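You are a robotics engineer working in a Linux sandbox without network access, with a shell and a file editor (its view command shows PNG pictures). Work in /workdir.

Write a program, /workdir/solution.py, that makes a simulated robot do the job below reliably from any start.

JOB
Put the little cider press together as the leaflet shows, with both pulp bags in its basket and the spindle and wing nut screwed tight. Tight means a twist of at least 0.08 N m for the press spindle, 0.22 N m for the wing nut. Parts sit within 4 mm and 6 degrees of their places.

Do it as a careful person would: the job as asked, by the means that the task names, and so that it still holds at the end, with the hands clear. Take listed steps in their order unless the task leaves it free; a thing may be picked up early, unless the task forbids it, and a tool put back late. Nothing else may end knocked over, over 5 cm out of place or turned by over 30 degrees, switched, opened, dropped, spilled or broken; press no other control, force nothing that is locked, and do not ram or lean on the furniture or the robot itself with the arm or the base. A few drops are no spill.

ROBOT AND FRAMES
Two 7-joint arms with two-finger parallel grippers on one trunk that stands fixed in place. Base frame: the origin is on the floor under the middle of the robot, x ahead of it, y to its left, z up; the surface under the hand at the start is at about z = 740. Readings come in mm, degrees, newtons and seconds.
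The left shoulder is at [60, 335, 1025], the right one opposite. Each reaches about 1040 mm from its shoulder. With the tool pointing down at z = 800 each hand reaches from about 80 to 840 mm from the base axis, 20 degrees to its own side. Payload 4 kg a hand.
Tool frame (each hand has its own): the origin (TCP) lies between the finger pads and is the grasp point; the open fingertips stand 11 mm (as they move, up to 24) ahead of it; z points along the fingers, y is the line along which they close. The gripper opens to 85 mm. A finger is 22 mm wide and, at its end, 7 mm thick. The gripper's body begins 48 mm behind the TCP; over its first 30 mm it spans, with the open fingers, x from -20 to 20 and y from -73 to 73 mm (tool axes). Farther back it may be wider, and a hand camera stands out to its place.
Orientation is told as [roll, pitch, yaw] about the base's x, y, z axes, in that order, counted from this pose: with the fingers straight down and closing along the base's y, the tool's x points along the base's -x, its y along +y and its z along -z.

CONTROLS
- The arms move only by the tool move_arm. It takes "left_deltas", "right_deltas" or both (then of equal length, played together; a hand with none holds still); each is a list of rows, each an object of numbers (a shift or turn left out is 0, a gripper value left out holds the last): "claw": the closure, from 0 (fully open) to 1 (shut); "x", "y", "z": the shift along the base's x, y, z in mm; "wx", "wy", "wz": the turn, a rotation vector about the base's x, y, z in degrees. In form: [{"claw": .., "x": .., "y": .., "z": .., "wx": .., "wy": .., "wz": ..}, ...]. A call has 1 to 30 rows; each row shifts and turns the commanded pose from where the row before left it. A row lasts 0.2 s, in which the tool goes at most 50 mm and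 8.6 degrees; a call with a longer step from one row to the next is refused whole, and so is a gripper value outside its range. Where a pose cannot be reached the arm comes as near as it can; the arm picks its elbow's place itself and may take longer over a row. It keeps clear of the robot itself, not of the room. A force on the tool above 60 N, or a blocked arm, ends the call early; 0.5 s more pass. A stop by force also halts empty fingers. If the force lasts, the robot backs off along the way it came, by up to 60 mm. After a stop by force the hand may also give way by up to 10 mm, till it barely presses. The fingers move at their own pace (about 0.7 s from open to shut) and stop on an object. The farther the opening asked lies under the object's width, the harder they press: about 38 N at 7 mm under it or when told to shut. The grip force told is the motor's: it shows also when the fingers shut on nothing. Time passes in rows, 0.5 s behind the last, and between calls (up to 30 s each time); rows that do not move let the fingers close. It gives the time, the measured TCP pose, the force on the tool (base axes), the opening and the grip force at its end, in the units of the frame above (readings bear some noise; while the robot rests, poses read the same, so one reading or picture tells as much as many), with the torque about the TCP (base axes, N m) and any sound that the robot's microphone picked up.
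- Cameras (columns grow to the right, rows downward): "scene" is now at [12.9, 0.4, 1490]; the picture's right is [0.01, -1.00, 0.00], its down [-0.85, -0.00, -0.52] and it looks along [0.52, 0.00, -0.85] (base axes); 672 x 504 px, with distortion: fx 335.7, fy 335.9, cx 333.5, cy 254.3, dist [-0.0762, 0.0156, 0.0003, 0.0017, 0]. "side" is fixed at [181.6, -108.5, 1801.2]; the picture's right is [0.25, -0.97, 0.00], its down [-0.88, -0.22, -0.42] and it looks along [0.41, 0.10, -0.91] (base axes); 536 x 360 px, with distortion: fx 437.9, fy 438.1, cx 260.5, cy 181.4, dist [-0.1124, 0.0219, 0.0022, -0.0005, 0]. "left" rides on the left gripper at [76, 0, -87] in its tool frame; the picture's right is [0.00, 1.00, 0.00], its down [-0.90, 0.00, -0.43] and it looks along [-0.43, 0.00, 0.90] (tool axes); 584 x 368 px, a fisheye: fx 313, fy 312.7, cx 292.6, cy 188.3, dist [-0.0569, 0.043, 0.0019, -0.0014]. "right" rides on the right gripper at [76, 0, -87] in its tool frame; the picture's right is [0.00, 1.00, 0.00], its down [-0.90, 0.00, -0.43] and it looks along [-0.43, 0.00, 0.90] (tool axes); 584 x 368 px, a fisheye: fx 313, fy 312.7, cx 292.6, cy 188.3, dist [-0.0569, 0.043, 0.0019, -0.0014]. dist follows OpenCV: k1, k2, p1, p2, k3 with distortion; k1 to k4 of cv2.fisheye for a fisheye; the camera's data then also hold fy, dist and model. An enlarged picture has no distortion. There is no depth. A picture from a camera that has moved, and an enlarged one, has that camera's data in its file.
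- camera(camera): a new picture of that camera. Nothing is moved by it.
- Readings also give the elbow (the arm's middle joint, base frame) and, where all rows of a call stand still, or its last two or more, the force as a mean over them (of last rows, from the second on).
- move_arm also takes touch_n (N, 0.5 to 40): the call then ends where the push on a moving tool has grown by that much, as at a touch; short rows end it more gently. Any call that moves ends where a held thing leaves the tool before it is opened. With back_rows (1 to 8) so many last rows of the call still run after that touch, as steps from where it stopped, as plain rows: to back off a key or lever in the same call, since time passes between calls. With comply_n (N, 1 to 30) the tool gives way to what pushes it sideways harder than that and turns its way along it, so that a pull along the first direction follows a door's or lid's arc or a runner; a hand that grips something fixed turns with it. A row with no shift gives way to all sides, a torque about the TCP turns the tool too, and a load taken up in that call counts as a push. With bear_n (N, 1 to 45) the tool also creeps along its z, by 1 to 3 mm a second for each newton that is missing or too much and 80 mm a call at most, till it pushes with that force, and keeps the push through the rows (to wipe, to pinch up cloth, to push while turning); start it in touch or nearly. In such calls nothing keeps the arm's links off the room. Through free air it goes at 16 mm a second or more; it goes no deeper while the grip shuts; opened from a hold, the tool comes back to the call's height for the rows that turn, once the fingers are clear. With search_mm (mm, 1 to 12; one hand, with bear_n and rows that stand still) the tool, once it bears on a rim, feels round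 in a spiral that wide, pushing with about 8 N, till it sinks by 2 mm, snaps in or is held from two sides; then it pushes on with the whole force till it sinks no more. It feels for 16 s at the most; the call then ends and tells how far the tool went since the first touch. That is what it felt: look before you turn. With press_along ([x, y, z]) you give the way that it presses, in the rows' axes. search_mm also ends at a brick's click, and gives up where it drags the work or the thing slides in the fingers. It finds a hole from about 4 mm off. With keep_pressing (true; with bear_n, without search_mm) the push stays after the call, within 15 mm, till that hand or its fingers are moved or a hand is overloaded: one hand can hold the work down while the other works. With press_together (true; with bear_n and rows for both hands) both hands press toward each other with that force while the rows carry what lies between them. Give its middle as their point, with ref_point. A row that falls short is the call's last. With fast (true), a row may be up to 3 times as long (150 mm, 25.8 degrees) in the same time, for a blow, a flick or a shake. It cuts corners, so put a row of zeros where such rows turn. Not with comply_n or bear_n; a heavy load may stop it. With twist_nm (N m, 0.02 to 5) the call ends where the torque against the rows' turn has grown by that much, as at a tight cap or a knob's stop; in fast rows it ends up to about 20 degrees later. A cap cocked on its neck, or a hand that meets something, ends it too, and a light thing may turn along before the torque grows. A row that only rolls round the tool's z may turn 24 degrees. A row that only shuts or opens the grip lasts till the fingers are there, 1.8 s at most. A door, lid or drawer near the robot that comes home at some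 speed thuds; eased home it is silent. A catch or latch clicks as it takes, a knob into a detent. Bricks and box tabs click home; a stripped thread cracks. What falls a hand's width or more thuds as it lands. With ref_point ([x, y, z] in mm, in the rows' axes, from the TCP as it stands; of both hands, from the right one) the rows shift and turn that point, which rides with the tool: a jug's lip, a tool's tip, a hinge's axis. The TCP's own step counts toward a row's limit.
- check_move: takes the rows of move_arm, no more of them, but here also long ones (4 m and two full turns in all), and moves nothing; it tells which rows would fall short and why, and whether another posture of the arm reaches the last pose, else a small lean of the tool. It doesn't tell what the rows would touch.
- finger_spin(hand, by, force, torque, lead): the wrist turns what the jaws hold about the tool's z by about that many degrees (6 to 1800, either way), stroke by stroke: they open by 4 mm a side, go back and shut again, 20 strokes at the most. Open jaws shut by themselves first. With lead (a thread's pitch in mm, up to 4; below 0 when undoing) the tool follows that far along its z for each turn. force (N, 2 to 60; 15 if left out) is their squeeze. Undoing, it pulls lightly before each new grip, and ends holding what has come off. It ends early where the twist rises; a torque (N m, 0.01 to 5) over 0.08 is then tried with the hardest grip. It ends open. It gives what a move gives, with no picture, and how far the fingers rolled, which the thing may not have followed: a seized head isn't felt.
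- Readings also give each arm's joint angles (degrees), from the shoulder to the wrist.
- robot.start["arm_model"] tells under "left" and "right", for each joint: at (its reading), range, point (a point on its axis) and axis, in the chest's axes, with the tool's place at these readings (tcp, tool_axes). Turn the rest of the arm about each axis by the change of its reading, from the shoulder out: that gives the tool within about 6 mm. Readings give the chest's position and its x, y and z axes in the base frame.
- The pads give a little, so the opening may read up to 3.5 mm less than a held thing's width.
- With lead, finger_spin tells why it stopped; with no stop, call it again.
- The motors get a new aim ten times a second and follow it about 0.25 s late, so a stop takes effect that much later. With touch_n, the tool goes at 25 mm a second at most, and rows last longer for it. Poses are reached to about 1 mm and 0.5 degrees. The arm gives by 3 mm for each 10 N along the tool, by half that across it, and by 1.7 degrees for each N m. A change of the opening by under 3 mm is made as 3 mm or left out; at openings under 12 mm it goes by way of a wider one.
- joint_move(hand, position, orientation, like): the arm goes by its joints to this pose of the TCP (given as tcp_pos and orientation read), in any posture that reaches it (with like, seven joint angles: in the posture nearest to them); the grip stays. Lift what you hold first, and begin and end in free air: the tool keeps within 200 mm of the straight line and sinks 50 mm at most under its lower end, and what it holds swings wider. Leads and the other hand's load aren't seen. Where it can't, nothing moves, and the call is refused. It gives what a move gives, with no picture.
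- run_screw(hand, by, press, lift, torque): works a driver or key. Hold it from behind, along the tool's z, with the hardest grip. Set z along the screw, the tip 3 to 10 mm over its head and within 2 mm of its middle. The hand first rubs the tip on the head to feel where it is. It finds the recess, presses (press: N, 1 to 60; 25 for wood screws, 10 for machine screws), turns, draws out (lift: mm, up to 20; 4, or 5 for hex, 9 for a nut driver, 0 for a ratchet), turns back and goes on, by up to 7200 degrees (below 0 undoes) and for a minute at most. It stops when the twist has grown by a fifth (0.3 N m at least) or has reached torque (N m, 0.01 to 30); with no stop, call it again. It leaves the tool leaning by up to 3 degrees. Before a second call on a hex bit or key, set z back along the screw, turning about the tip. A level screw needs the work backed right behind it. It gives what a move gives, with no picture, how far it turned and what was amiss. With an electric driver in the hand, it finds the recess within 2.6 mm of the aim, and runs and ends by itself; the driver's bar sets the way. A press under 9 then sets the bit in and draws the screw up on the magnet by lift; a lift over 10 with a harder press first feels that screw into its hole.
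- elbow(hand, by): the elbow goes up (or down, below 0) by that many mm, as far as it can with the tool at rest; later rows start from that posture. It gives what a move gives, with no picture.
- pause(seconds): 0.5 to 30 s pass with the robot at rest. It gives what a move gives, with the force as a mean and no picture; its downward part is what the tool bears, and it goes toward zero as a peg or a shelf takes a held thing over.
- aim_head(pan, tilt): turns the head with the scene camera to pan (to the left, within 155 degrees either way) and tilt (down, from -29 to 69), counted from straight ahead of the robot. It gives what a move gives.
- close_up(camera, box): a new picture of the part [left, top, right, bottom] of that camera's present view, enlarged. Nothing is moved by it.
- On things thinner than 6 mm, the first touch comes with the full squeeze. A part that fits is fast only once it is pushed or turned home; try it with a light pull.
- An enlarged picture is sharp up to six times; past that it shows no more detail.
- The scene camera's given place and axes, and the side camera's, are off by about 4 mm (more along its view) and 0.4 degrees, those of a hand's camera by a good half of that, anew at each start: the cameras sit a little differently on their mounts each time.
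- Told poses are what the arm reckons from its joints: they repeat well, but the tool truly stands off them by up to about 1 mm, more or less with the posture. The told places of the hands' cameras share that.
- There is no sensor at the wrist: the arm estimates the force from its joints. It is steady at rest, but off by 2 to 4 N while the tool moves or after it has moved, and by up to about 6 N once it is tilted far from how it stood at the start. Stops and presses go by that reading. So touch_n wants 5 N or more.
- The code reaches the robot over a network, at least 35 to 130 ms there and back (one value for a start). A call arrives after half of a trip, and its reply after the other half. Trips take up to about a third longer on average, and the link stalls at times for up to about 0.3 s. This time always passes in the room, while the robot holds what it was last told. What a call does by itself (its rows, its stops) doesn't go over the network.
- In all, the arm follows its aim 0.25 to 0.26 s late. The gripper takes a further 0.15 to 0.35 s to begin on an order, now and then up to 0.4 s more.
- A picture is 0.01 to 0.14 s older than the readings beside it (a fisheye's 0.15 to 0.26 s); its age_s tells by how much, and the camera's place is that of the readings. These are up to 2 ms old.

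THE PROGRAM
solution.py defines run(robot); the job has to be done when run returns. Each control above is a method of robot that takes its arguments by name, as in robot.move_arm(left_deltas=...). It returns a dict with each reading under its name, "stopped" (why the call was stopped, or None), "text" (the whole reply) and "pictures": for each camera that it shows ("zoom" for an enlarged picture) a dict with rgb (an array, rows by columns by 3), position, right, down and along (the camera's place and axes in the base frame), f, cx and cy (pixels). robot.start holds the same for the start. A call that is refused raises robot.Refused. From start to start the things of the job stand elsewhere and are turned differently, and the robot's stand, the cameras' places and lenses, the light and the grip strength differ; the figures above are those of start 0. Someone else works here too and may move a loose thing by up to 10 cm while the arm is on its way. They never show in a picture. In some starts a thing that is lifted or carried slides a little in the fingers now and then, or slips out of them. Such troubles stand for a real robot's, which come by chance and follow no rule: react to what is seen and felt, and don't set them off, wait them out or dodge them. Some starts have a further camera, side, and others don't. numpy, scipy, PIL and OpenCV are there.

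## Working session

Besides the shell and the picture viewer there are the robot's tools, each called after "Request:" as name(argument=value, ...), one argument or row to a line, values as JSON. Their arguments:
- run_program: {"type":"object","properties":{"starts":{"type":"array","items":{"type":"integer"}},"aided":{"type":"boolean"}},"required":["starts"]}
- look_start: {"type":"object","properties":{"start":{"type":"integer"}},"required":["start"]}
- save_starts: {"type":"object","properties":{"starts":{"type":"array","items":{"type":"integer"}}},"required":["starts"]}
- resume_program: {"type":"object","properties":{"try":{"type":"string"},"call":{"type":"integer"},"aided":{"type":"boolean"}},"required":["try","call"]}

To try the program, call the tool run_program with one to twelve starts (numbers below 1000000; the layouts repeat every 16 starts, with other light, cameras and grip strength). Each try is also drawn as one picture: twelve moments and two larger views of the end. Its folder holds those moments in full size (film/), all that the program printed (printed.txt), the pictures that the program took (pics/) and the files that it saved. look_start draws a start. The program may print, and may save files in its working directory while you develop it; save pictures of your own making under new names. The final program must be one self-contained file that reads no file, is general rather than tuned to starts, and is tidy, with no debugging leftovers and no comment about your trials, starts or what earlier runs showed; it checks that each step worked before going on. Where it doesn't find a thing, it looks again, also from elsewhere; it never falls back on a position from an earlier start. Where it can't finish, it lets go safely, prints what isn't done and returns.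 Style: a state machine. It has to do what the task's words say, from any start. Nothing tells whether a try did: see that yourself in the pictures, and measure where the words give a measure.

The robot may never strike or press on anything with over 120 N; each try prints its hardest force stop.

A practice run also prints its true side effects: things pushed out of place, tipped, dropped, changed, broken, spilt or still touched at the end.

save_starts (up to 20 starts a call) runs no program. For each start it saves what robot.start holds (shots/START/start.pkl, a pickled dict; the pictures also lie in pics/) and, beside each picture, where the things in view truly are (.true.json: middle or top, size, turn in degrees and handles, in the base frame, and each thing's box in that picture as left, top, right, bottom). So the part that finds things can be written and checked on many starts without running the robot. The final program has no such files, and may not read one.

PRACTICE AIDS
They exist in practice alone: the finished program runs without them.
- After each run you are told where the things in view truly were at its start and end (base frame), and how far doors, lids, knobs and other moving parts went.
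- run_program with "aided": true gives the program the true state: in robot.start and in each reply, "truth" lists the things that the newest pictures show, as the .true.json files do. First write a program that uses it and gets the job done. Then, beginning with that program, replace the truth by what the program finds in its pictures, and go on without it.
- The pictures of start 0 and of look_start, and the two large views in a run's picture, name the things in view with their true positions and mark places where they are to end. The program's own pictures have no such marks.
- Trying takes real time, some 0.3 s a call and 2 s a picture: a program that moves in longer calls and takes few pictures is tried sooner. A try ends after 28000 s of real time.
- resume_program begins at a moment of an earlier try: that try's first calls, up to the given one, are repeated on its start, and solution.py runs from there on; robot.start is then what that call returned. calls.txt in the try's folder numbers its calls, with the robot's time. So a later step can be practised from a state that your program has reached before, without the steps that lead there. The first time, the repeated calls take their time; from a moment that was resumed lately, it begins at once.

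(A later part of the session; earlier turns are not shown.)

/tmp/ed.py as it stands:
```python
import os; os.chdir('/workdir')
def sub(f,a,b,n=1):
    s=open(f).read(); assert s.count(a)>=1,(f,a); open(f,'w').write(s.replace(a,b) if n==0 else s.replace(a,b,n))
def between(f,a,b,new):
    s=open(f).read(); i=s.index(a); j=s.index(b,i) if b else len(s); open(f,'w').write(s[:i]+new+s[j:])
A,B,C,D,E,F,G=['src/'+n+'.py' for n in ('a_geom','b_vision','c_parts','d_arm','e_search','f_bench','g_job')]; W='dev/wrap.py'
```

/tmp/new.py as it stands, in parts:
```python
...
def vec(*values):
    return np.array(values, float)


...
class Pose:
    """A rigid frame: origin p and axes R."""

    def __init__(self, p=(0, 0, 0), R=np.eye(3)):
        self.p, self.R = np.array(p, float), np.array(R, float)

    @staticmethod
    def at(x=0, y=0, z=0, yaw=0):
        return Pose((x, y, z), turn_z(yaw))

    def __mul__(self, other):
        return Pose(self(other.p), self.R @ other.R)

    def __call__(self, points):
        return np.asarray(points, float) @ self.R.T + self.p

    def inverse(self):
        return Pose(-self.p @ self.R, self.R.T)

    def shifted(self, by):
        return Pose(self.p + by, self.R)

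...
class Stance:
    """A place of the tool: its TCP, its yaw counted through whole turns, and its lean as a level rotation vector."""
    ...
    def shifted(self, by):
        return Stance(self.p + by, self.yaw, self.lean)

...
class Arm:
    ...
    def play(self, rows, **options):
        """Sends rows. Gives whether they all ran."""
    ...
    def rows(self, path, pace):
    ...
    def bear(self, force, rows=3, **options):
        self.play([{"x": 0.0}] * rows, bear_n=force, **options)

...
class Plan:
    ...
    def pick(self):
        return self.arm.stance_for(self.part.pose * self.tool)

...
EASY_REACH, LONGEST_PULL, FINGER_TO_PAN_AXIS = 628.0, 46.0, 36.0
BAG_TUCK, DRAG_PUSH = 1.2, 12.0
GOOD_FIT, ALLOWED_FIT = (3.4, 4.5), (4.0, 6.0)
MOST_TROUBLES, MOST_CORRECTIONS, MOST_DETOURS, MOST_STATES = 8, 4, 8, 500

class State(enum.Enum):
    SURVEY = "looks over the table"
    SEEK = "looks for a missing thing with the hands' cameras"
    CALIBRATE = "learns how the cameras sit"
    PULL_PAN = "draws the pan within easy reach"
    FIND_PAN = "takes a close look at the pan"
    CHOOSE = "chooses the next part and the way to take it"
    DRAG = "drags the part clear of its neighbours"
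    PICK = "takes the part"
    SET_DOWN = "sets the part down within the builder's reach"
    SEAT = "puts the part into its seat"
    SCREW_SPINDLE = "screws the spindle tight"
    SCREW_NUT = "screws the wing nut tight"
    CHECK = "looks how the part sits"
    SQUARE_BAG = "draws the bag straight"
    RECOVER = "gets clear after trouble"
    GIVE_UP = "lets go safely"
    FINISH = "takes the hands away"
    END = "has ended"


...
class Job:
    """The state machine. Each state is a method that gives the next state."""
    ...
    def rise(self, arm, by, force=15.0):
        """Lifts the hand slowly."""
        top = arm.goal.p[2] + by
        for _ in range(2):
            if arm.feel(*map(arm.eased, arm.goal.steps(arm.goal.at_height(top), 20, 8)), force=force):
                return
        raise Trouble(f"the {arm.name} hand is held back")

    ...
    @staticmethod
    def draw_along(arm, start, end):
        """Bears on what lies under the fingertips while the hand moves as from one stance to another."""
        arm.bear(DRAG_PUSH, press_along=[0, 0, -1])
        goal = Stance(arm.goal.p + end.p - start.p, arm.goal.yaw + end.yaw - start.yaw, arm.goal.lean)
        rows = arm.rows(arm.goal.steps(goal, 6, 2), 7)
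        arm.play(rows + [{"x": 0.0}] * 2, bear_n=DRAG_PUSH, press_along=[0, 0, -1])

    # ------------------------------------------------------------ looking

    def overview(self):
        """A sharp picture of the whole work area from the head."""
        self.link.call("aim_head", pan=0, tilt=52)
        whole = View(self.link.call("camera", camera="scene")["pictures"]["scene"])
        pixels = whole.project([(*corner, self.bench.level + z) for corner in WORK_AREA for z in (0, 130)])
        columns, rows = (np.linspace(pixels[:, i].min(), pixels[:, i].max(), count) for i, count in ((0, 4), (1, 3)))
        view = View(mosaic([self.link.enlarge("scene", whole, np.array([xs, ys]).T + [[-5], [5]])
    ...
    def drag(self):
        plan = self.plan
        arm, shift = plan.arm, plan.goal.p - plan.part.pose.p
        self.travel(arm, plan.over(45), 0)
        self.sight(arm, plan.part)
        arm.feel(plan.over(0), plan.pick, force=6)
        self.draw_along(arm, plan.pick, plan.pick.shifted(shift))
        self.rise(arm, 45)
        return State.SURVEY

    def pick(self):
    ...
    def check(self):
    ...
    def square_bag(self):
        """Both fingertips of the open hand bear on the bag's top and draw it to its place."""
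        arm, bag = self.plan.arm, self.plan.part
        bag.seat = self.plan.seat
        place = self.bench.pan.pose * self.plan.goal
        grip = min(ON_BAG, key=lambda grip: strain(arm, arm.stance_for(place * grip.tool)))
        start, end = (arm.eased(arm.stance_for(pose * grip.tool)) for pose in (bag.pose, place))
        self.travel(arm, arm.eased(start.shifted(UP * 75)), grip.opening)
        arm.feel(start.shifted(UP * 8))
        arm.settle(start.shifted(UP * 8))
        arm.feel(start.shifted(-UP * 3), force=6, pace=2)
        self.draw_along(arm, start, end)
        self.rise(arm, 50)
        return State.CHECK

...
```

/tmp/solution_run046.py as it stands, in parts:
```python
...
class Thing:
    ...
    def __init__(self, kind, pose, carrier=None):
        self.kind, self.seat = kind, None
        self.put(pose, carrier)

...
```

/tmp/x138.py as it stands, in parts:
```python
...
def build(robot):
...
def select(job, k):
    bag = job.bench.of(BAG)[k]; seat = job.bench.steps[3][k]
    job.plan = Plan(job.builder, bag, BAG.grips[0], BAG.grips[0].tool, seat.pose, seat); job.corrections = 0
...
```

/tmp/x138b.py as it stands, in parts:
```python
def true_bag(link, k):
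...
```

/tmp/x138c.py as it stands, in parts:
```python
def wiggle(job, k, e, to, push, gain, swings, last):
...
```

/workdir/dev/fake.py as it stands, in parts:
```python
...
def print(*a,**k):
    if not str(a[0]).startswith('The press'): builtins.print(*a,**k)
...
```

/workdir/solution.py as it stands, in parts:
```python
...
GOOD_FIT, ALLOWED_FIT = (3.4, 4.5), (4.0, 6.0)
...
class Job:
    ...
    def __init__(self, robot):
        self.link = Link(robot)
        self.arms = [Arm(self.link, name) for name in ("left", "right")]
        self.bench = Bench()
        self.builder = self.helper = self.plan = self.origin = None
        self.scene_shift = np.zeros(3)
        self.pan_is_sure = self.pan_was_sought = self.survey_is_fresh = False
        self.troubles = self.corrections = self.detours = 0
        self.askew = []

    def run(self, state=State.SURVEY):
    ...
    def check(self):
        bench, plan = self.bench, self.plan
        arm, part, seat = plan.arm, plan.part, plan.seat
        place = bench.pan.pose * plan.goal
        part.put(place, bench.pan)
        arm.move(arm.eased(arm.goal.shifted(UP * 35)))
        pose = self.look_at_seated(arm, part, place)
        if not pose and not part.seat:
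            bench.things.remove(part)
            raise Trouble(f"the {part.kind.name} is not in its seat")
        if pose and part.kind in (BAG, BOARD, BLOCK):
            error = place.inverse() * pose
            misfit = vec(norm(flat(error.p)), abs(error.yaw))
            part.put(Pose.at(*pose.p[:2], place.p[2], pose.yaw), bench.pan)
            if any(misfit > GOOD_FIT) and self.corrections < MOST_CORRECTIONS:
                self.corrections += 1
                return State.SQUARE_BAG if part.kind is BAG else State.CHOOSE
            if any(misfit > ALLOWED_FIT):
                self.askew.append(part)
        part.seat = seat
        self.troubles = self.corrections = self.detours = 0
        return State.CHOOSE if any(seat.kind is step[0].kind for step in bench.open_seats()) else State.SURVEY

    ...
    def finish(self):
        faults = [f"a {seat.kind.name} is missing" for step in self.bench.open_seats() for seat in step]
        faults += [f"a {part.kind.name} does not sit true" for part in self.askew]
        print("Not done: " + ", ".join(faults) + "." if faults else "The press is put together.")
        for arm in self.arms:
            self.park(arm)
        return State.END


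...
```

```bash
cd /workdir; cat > /tmp/e3.py <<'EOF'
exec(open('/tmp/ed.py').read())
between(G,"    @staticmethod\n    def draw_along","    # ------------------------------------------------------------ looking",
'''    @staticmethod
    def draw_along(arm, shift, angles=(0,)):
        """Bears on what lies under the fingertips while the hand shifts and turns to each of the angles."""
        arm.bear(DRAG_PUSH, press_along=[0, 0, -1])
        path = [Stance(arm.goal.p + shift, arm.goal.yaw + angle, arm.goal.lean) for angle in np.repeat(angles, 2)]
        arm.play(arm.rows(path, 6), bear_n=DRAG_PUSH, press_along=[0, 0, -1])

''')
sub(G,"self.draw_along(arm, plan.pick, plan.pick.shifted(shift))","self.draw_along(arm, shift)")
sub(G,'''        """Both fingertips of the open hand bear on the bag's top and draw it to its place."""
''','''        """Both fingertips of the open hand bear on the bag's top and work it to its place.

        A straight shove would only tip the bag, so they twist it to and fro; and they aim past the place, as the arm
        gives.
        """
''')
sub(G,"        self.draw_along(arm, start, end)\n","        twist = end.yaw - start.yaw\n        self.draw_along(arm, BAG_OVERSHOOT * (end.p - start.p), twist + np.copysign(1, twist) * BAG_SWINGS)\n")
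sub(G,"BAG_TUCK, DRAG_PUSH = 1.2, 12.0\n","BAG_TUCK, BAG_OVERSHOOT, BAG_SWINGS, DRAG_PUSH = 1.2, 1.5, vec(8, -8, 8, -8, 4), 12.0\n")
sub(G,"MOST_STATES = 8, 4, 8, 500","MOST_STATES = 8, 6, 8, 500")
sub(G,'"draws the bag straight"','"works the bag straight"')
EOF
python3 /tmp/e3.py; python3 /tmp/lint.py | tail -3; grep -n "def vec" -A3 src/a_geom.py; cat src/[a-z]_*.py > /tmp/new.py
cat > /tmp/x138d.py <<'EOF'
Job.draw_along = staticmethod(_da)
def loop(job, k):
    select(job, k)
    for _ in range(7):
        state = job.check()
        e = job.plan.goal.inverse() * job.plan.part.local
        print("  bag", k, "seen", np.round(e.p[:2], 1), round(e.yaw, 1), "true", np.round(true_bag(job.link, k), 1), state.name, "t", job.link.readings["t"])
        if state is not State.SQUARE_BAG: break
        job.square_bag()
    print("askew", len(job.askew))
def run(robot):
    job = build(robot); S = (8, -8, 8, -8)
    loop(job, 0)
    for k, to in ((1, (6, 12)), (0, (-6, -6))):
        wiggle(job, k, true_bag(job.link, k), to, 12, 1.6, S, 4); job.rise(job.builder, 40)
        loop(job, k)
    print("end", true_bag(job.link, 0), true_bag(job.link, 1))
    raise RuntimeError("end of experiment")
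EOF
cat /tmp/new.py /tmp/x138.py /tmp/x138b.py /tmp/x138c.py /tmp/x138d.py > solution.py; python3 -c "exec(open('solution.py').read()); print('ok')"; timeout 100 python3 dev/fake.py 0 | tail -3
```

```text
unused in walnut_paint {'light'}
unused in brass_paint {'light'}
unused in iron_paint {'red'}
21:def vec(*values):
22-    return np.array(values, float)
23-
24-
ok
0 ok 932s cpu 12 p bag:r>(520,-180)L0 p bag:l>(680,60)L10 board:r>(481,-208)L0 block:r>(520,-180)L0 block:r>(520,-180)L2 asher:r>(480,-200)L15 g nut:r>(500,-200)L0
```

Request:
resume_program(
  try="046_start138",
  call=416,
  aided=true,
)

```text
start 138: the program crashed; ended at 1005 s after 136 calls; force stops 0; side effects: none; picture: runs/050_start138/film.png
truly, at the start (base frame, mm): cider press pan middle [494.0, 161.0, 767.0], turned 79.0 degrees; oak stave middle [416.0, 485.0, 805.0], turned -90.0 degrees; oak stave middle [416.0, 435.0, 805.0], turned -90.0 degrees; oak stave middle [416.0, 385.0, 805.0], turned -90.0 degrees; oak stave middle [416.0, 335.0, 805.0], turned -90.0 degrees; oak stave middle [471.0, 485.0, 805.0], turned -90.0 degrees; oak stave middle [471.0, 435.0, 805.0], turned -90.0 degrees; oak stave middle [471.0, 385.0, 805.0], turned -90.0 degrees; oak stave middle [471.0, 335.0, 805.0], turned -90.0 degrees; basket hoop middle [655.0, 489.0, 749.0], turned -127.0 degrees; pulp bag middle [687.0, 25.0, 792.0], turned 6.0 degrees; half round board middle [573.0, -92.0, 753.0], turned 43.0 degrees; pressing block middle [447.0, -205.0, 752.0], turned 74.0 degrees; pulp bag middle [335.0, -112.0, 792.0], turned 158.0 degrees; half round board middle [728.0, -145.0, 753.0], turned -160.0 degrees; pressing block middle [432.0, -44.0, 752.0], turned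 2.0 degrees
truly, at the end (base frame, mm): cider press pan middle [494.0, 161.0, 767.0], turned 79.0 degrees; oak stave middle [528.0, 133.0, 835.0], turned -124.0 degrees; oak stave middle [428.0, 152.0, 835.0], turned -79.0 degrees; oak stave middle [471.0, 217.0, 835.0], turned -169.0 degrees; oak stave middle [493.0, 110.0, 835.0], turned -169.0 degrees; oak stave middle [536.0, 174.0, 835.0], turned -79.0 degrees; oak stave middle [436.0, 194.0, 835.0], turned -124.0 degrees; oak stave middle [452.0, 117.0, 835.0], turned -34.0 degrees; oak stave middle [513.0, 209.0, 835.0], turned -34.0 degrees; basket hoop middle [483.0, 162.0, 888.0], turned -143.0 degrees; pulp bag middle [488.0, 191.0, 828.0], turned 79.0 degrees; half round board middle [573.0, -92.0, 753.0], turned 43.0 degrees; pressing block middle [447.0, -205.0, 752.0], turned 74.0 degrees; pulp bag middle [478.0, 136.0, 828.0], turned -96.0 degrees; half round board middle [728.0, -145.0, 753.0], turned -160.0 degrees; pressing block middle [432.0, -44.0, 752.0], turned 2.0 degrees
  bag 0 seen [-0.5 -6.3] -10.9 true [  0.4  -4.7 -10.8] SQUARE_BAG t 797.4
  bag 0 seen [-0.3 -0.2] 5.3 true [0.2 1.4 6.2] SQUARE_BAG t 826.9
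  bag 0 seen [-0.6 -1.1] -2.6 true [ 0.4  0.4 -2.8] SURVEY t 853.3
askew 0
bag1 N12 g1.6 (8, -8, 8, -8) rows 16: [-1.3 -1.1 -0.8] to (6, 12) -> [-1.5 10.1 22.2] F [ 0.9  1.2 11.2] T [-0.09  0.04 -0.06] off [0.3 0.9 0.1] 871.7
  bag 1 seen [-1.3 10.9] 21.8 true [-1.5 10.1 22.2] SQUARE_BAG t 878.6
  bag 1 seen [-1.3 -1.2] -8.9 true [-2.1 -2.3 -7.8] SQUARE_BAG t 903.9
  bag 1 seen [0.3 2. ] 4.3 true [0.3 1.2 5.2] SURVEY t 925.4
askew 0
bag0 N12 g1.6 (8, -8, 8, -8) rows 15: [ 0.4  0.4 -2.8] to (-6, -6) -> [ -0.4  -5.8 -16.8] F [-0.1  0.9 10.9] T [ 0.33 -0.05  0.3 ] off [-0.1  0.6  0.1] 941.7
  bag 0 seen [-1.4 -8.5] -16.7 true [ -0.4  -5.8 -16.8] SQUARE_BAG t 949.5
  bag 0 seen [-2.8 -0.1] 7.3 true [-1.7  1.   7.2] SQUARE_BAG t 977.8
  bag 0 seen [ 0.5 -1.8] -0.1 true [ 1.6 -0.3  0.2] SURVEY t 1004.4
askew 0
end [ 1.61272702 -0.34907358  0.2       ] [0.28215003 1.22241135 5.2       ]
Traceback (most recent call last):
  File "solution.py", line 2239, in run
    raise RuntimeError("end of experiment")
RuntimeError: end of experiment
```

```bash
cd /workdir; cat > /tmp/e4.py <<'EOF'
exec(open('/tmp/ed.py').read())
sub(G,"1.2, 1.5, vec(8, -8, 8, -8, 4), 12.0","1.2, 1.25, vec(8, -8, 8, -8, 3), 12.0")
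sub(G,"MOST_STATES = 8, 6, 8, 500","MOST_STATES = 8, 5, 8, 500")
sub(G,"        self.askew = []\n","")
sub(G,'''            if any(misfit > ALLOWED_FIT):
                self.askew.append(part)
''',"")
sub(G,"            if any(misfit > GOOD_FIT) and","            part.askew = any(misfit > ALLOWED_FIT)\n            if any(misfit > GOOD_FIT) and")
sub(G,"for part in self.askew]","for part in self.bench.things if part.seat and part.askew]")
sub(C,"self.kind, self.seat = kind, None","self.kind, self.seat, self.askew = kind, None, False")
EOF
python3 /tmp/e4.py; python3 /tmp/lint.py; cat src/[a-z]_*.py > solution.py; diff /tmp/solution_run046.py solution.py; (timeout 400 python3 dev/fake.py 0 1 2 3 4 5 6 7 > /tmp/f1.txt 2>&1 & timeout 400 python3 dev/fake.py 8 9 10 11 12 13 14 15 > /tmp/f2.txt 2>&1; wait); cat /tmp/f1.txt /tmp/f2.txt | cut -c1-60
```

```text
once: ['__call__', '__mul__', '__post_init__', 'calibrate', 'check', 'choose', 'drag', 'find_pan', 'finish', 'give_up', 'pull_pan', 'recover', 'screw_nut', 'screw_spindle', 'seek', 'set_down', 'square_bag']
attrs never read: set()
unused in red_paint {'light'}
unused in wood_paint {'light'}
unused in pale_paint {'light'}
unused in walnut_paint {'light'}
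unused in brass_paint {'light'}
unused in iron_paint {'red'}
477c477
< BAG_FLAT, BAG_HEIGHT = -17.5, 104.0
---
> BAG_HEIGHT = 104.0
608a609
> ON_BAG = both_ways((-5, 0, BAG_HEIGHT), 0, 48, 0)
661c662
<         self.kind, self.seat = kind, None
---
>         self.kind, self.seat, self.askew = kind, None, False
1513,1515c1514,1516
< BAG_TUCK, DRAG_PUSH = 1.2, 12.0
< MOST_ASKEW, MOST_ASIDE = 4.5, 3.4
< MOST_TROUBLES, MOST_DETOURS, MOST_STATES = 8, 8, 500
---
> BAG_TUCK, BAG_OVERSHOOT, BAG_SWINGS, DRAG_PUSH = 1.2, 1.25, vec(8, -8, 8, -8, 3), 12.0
> GOOD_FIT, ALLOWED_FIT = (3.4, 4.5), (4.0, 6.0)
> MOST_TROUBLES, MOST_CORRECTIONS, MOST_DETOURS, MOST_STATES = 8, 5, 8, 500
1532c1533
<     SQUARE_BAG = "pushes the bag straight"
---
>     SQUARE_BAG = "works the bag straight"
1553d1553
<         self.brushed = []
1627a1628,1634
>     @staticmethod
>     def draw_along(arm, shift, angles=(0,)):
>         """Bears on what lies under the fingertips while the hand shifts and turns to each of the angles."""
>         arm.bear(DRAG_PUSH, press_along=[0, 0, -1])
>         path = [Stance(arm.goal.p + shift, arm.goal.yaw + angle, arm.goal.lean) for angle in np.repeat(angles, 2)]
>         arm.play(arm.rows(path, 6), bear_n=DRAG_PUSH, press_along=[0, 0, -1])
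> 
1858,1859c1865
<         arm.bear(DRAG_PUSH, press_along=[0, 0, -1])
<         arm.play(arm.rows([arm.goal.shifted(shift)], 6), bear_n=DRAG_PUSH, press_along=[0, 0, -1])
---
>         self.draw_along(arm, shift)
2043a2050
>             misfit = vec(norm(flat(error.p)), abs(error.yaw))
2045c2052,2053
<             if (abs(error.yaw) > MOST_ASKEW or norm(flat(error.p)) > MOST_ASIDE) and self.corrections < 3:
---
>             part.askew = any(misfit > ALLOWED_FIT)
>             if any(misfit > GOOD_FIT) and self.corrections < MOST_CORRECTIONS:
2049,2052d2056
<         if self.brushed:
<             other = self.brushed.pop()
<             self.plan = replace(plan, part=other, seat=other.seat, goal=other.seat.pose)
<             return State.CHECK
2057c2061
<         """One fingertip of the open hand pushes back the end of the bag's flat side that stands out.
---
>         """Both fingertips of the open hand bear on the bag's top and work it to its place.
2059c2063,2064
<         The finger may brush the other bag, which is therefore looked at again.
---
>         A straight shove would only tip the bag, so they twist it to and fro; and they aim past the place, as the arm
>         gives.
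2061c2066
<         arm, bag, opening = self.plan.arm, self.plan.part, 76
---
>         arm, bag = self.plan.arm, self.plan.part
2064,2078c2069,2076
<         error = place.inverse() * bag.pose
<         end = np.sign(error.yaw + error.p[1])
<         start = error((BAG_FLAT, 35 * end, 0))[0] - 2.5
< 
<         def pad_at(x, height):
<             grips = both_ways((x + opening / 2, 31 * end, height), 90, opening)
<             stances = [arm.stance_for(place * grip.tool) for grip in grips]
<             return arm.eased(min(stances, key=lambda stance: strain(arm, stance)))
< 
<         self.travel(arm, pad_at(start, BAG_HEIGHT + 75), opening)
<         arm.feel(pad_at(start, BAG_HEIGHT + 10))
<         arm.settle(pad_at(start, BAG_HEIGHT + 10))
<         arm.feel(pad_at(start, BAG_HEIGHT - 11), force=6, pace=3)
<         arm.feel(arm.goal.shifted(place.R[:, 0] * (BAG_FLAT + 2 + self.corrections - start)), force=8, pace=1.5)
<         arm.feel(arm.goal.shifted(-5 * place.R[:, 0]), force=8, pace=1.5)
---
>         grip = min(ON_BAG, key=lambda grip: strain(arm, arm.stance_for(place * grip.tool)))
>         start, end = (arm.eased(arm.stance_for(pose * grip.tool)) for pose in (bag.pose, place))
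>         self.travel(arm, arm.eased(start.shifted(UP * 75)), grip.opening)
>         arm.feel(start.shifted(UP * 8))
>         arm.settle(start.shifted(UP * 8))
>         arm.feel(start.shifted(-UP * 3), force=6, pace=2)
>         twist = end.yaw - start.yaw
>         self.draw_along(arm, BAG_OVERSHOOT * (end.p - start.p), twist + np.copysign(1, twist) * BAG_SWINGS)
2080d2077
<         self.brushed = [other for other in self.bench.of(BAG) if other.seat and other is not bag]
2086c2083
<         self.pan_is_sure, self.brushed = False, []
---
>         self.pan_is_sure = False
2104,2105c2101,2103
<         missing = [seat.kind.name for step in self.bench.open_seats() for seat in step]
<         print("Not done: " + ", ".join(missing) + "." if missing else "The press is put together.")
---
>         faults = [f"a {seat.kind.name} is missing" for step in self.bench.open_seats() for seat in step]
>         faults += [f"a {part.kind.name} does not sit true" for part in self.bench.things if part.seat and part.askew]
>         print("Not done: " + ", ".join(faults) + "." if faults else "The press is put together.")
0 ok 932s cpu 15 p bag:r>(520,-180)L0 p bag:l>(680,60)L10 bo
1 ok 799s cpu 11 board:r>(552,-181)L0 asher:r>(420,-240)L0 g
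2 ok 1026s cpu 12 p bag:r>(520,-180)L0 p bag:r>(580,-80)L17 
3 ok 907s cpu 13 p bag:r>(600,-100)L0 p bag:r>(620,-60)L8 bo
4 ok 819s cpu 10 p bag:r>(560,-140)L0 block:r>(380,-260)L0 g
5 ok 909s cpu 13 p bag:r>(440,-240)L0 board:r>(440,-264)L0 b
6 ok 823s cpu 10 p bag:r>(460,-220)L0 p bag:l>(680,400)L10 a
7 ok 904s cpu 11 p bag:r>(460,100)L0 p bag:r>(460,100)L0 blo
8 ok 884s cpu 12 p bag:r>(500,-80)L0 board:r>(501,-188)L0 bl
9 ok 884s cpu 11 p bag:r>(460,120)L0 p bag:r>(460,80)L10 boa
10 ok 821s cpu 10 board:r>(621,-112)L0 asher:r>(540,-160)L0
11 ok 887s cpu 11 p bag:l>(640,0)L10 board:r>(539,-132)L0 bl
12 ok 776s cpu 9 block:r>(620,-60)L0 g nut:r>(520,-180)L0
13 ok 901s cpu 12 p bag:r>(460,-220)L0 block:r>(560,-140)L0 
14 ok 941s cpu 13 p bag:r>(500,-60)L0 p bag:l>(720,300)L15 b
15 ok 882s cpu 11 p bag:r>(600,-80)L0 board:r>(492,-179)L0 b
```

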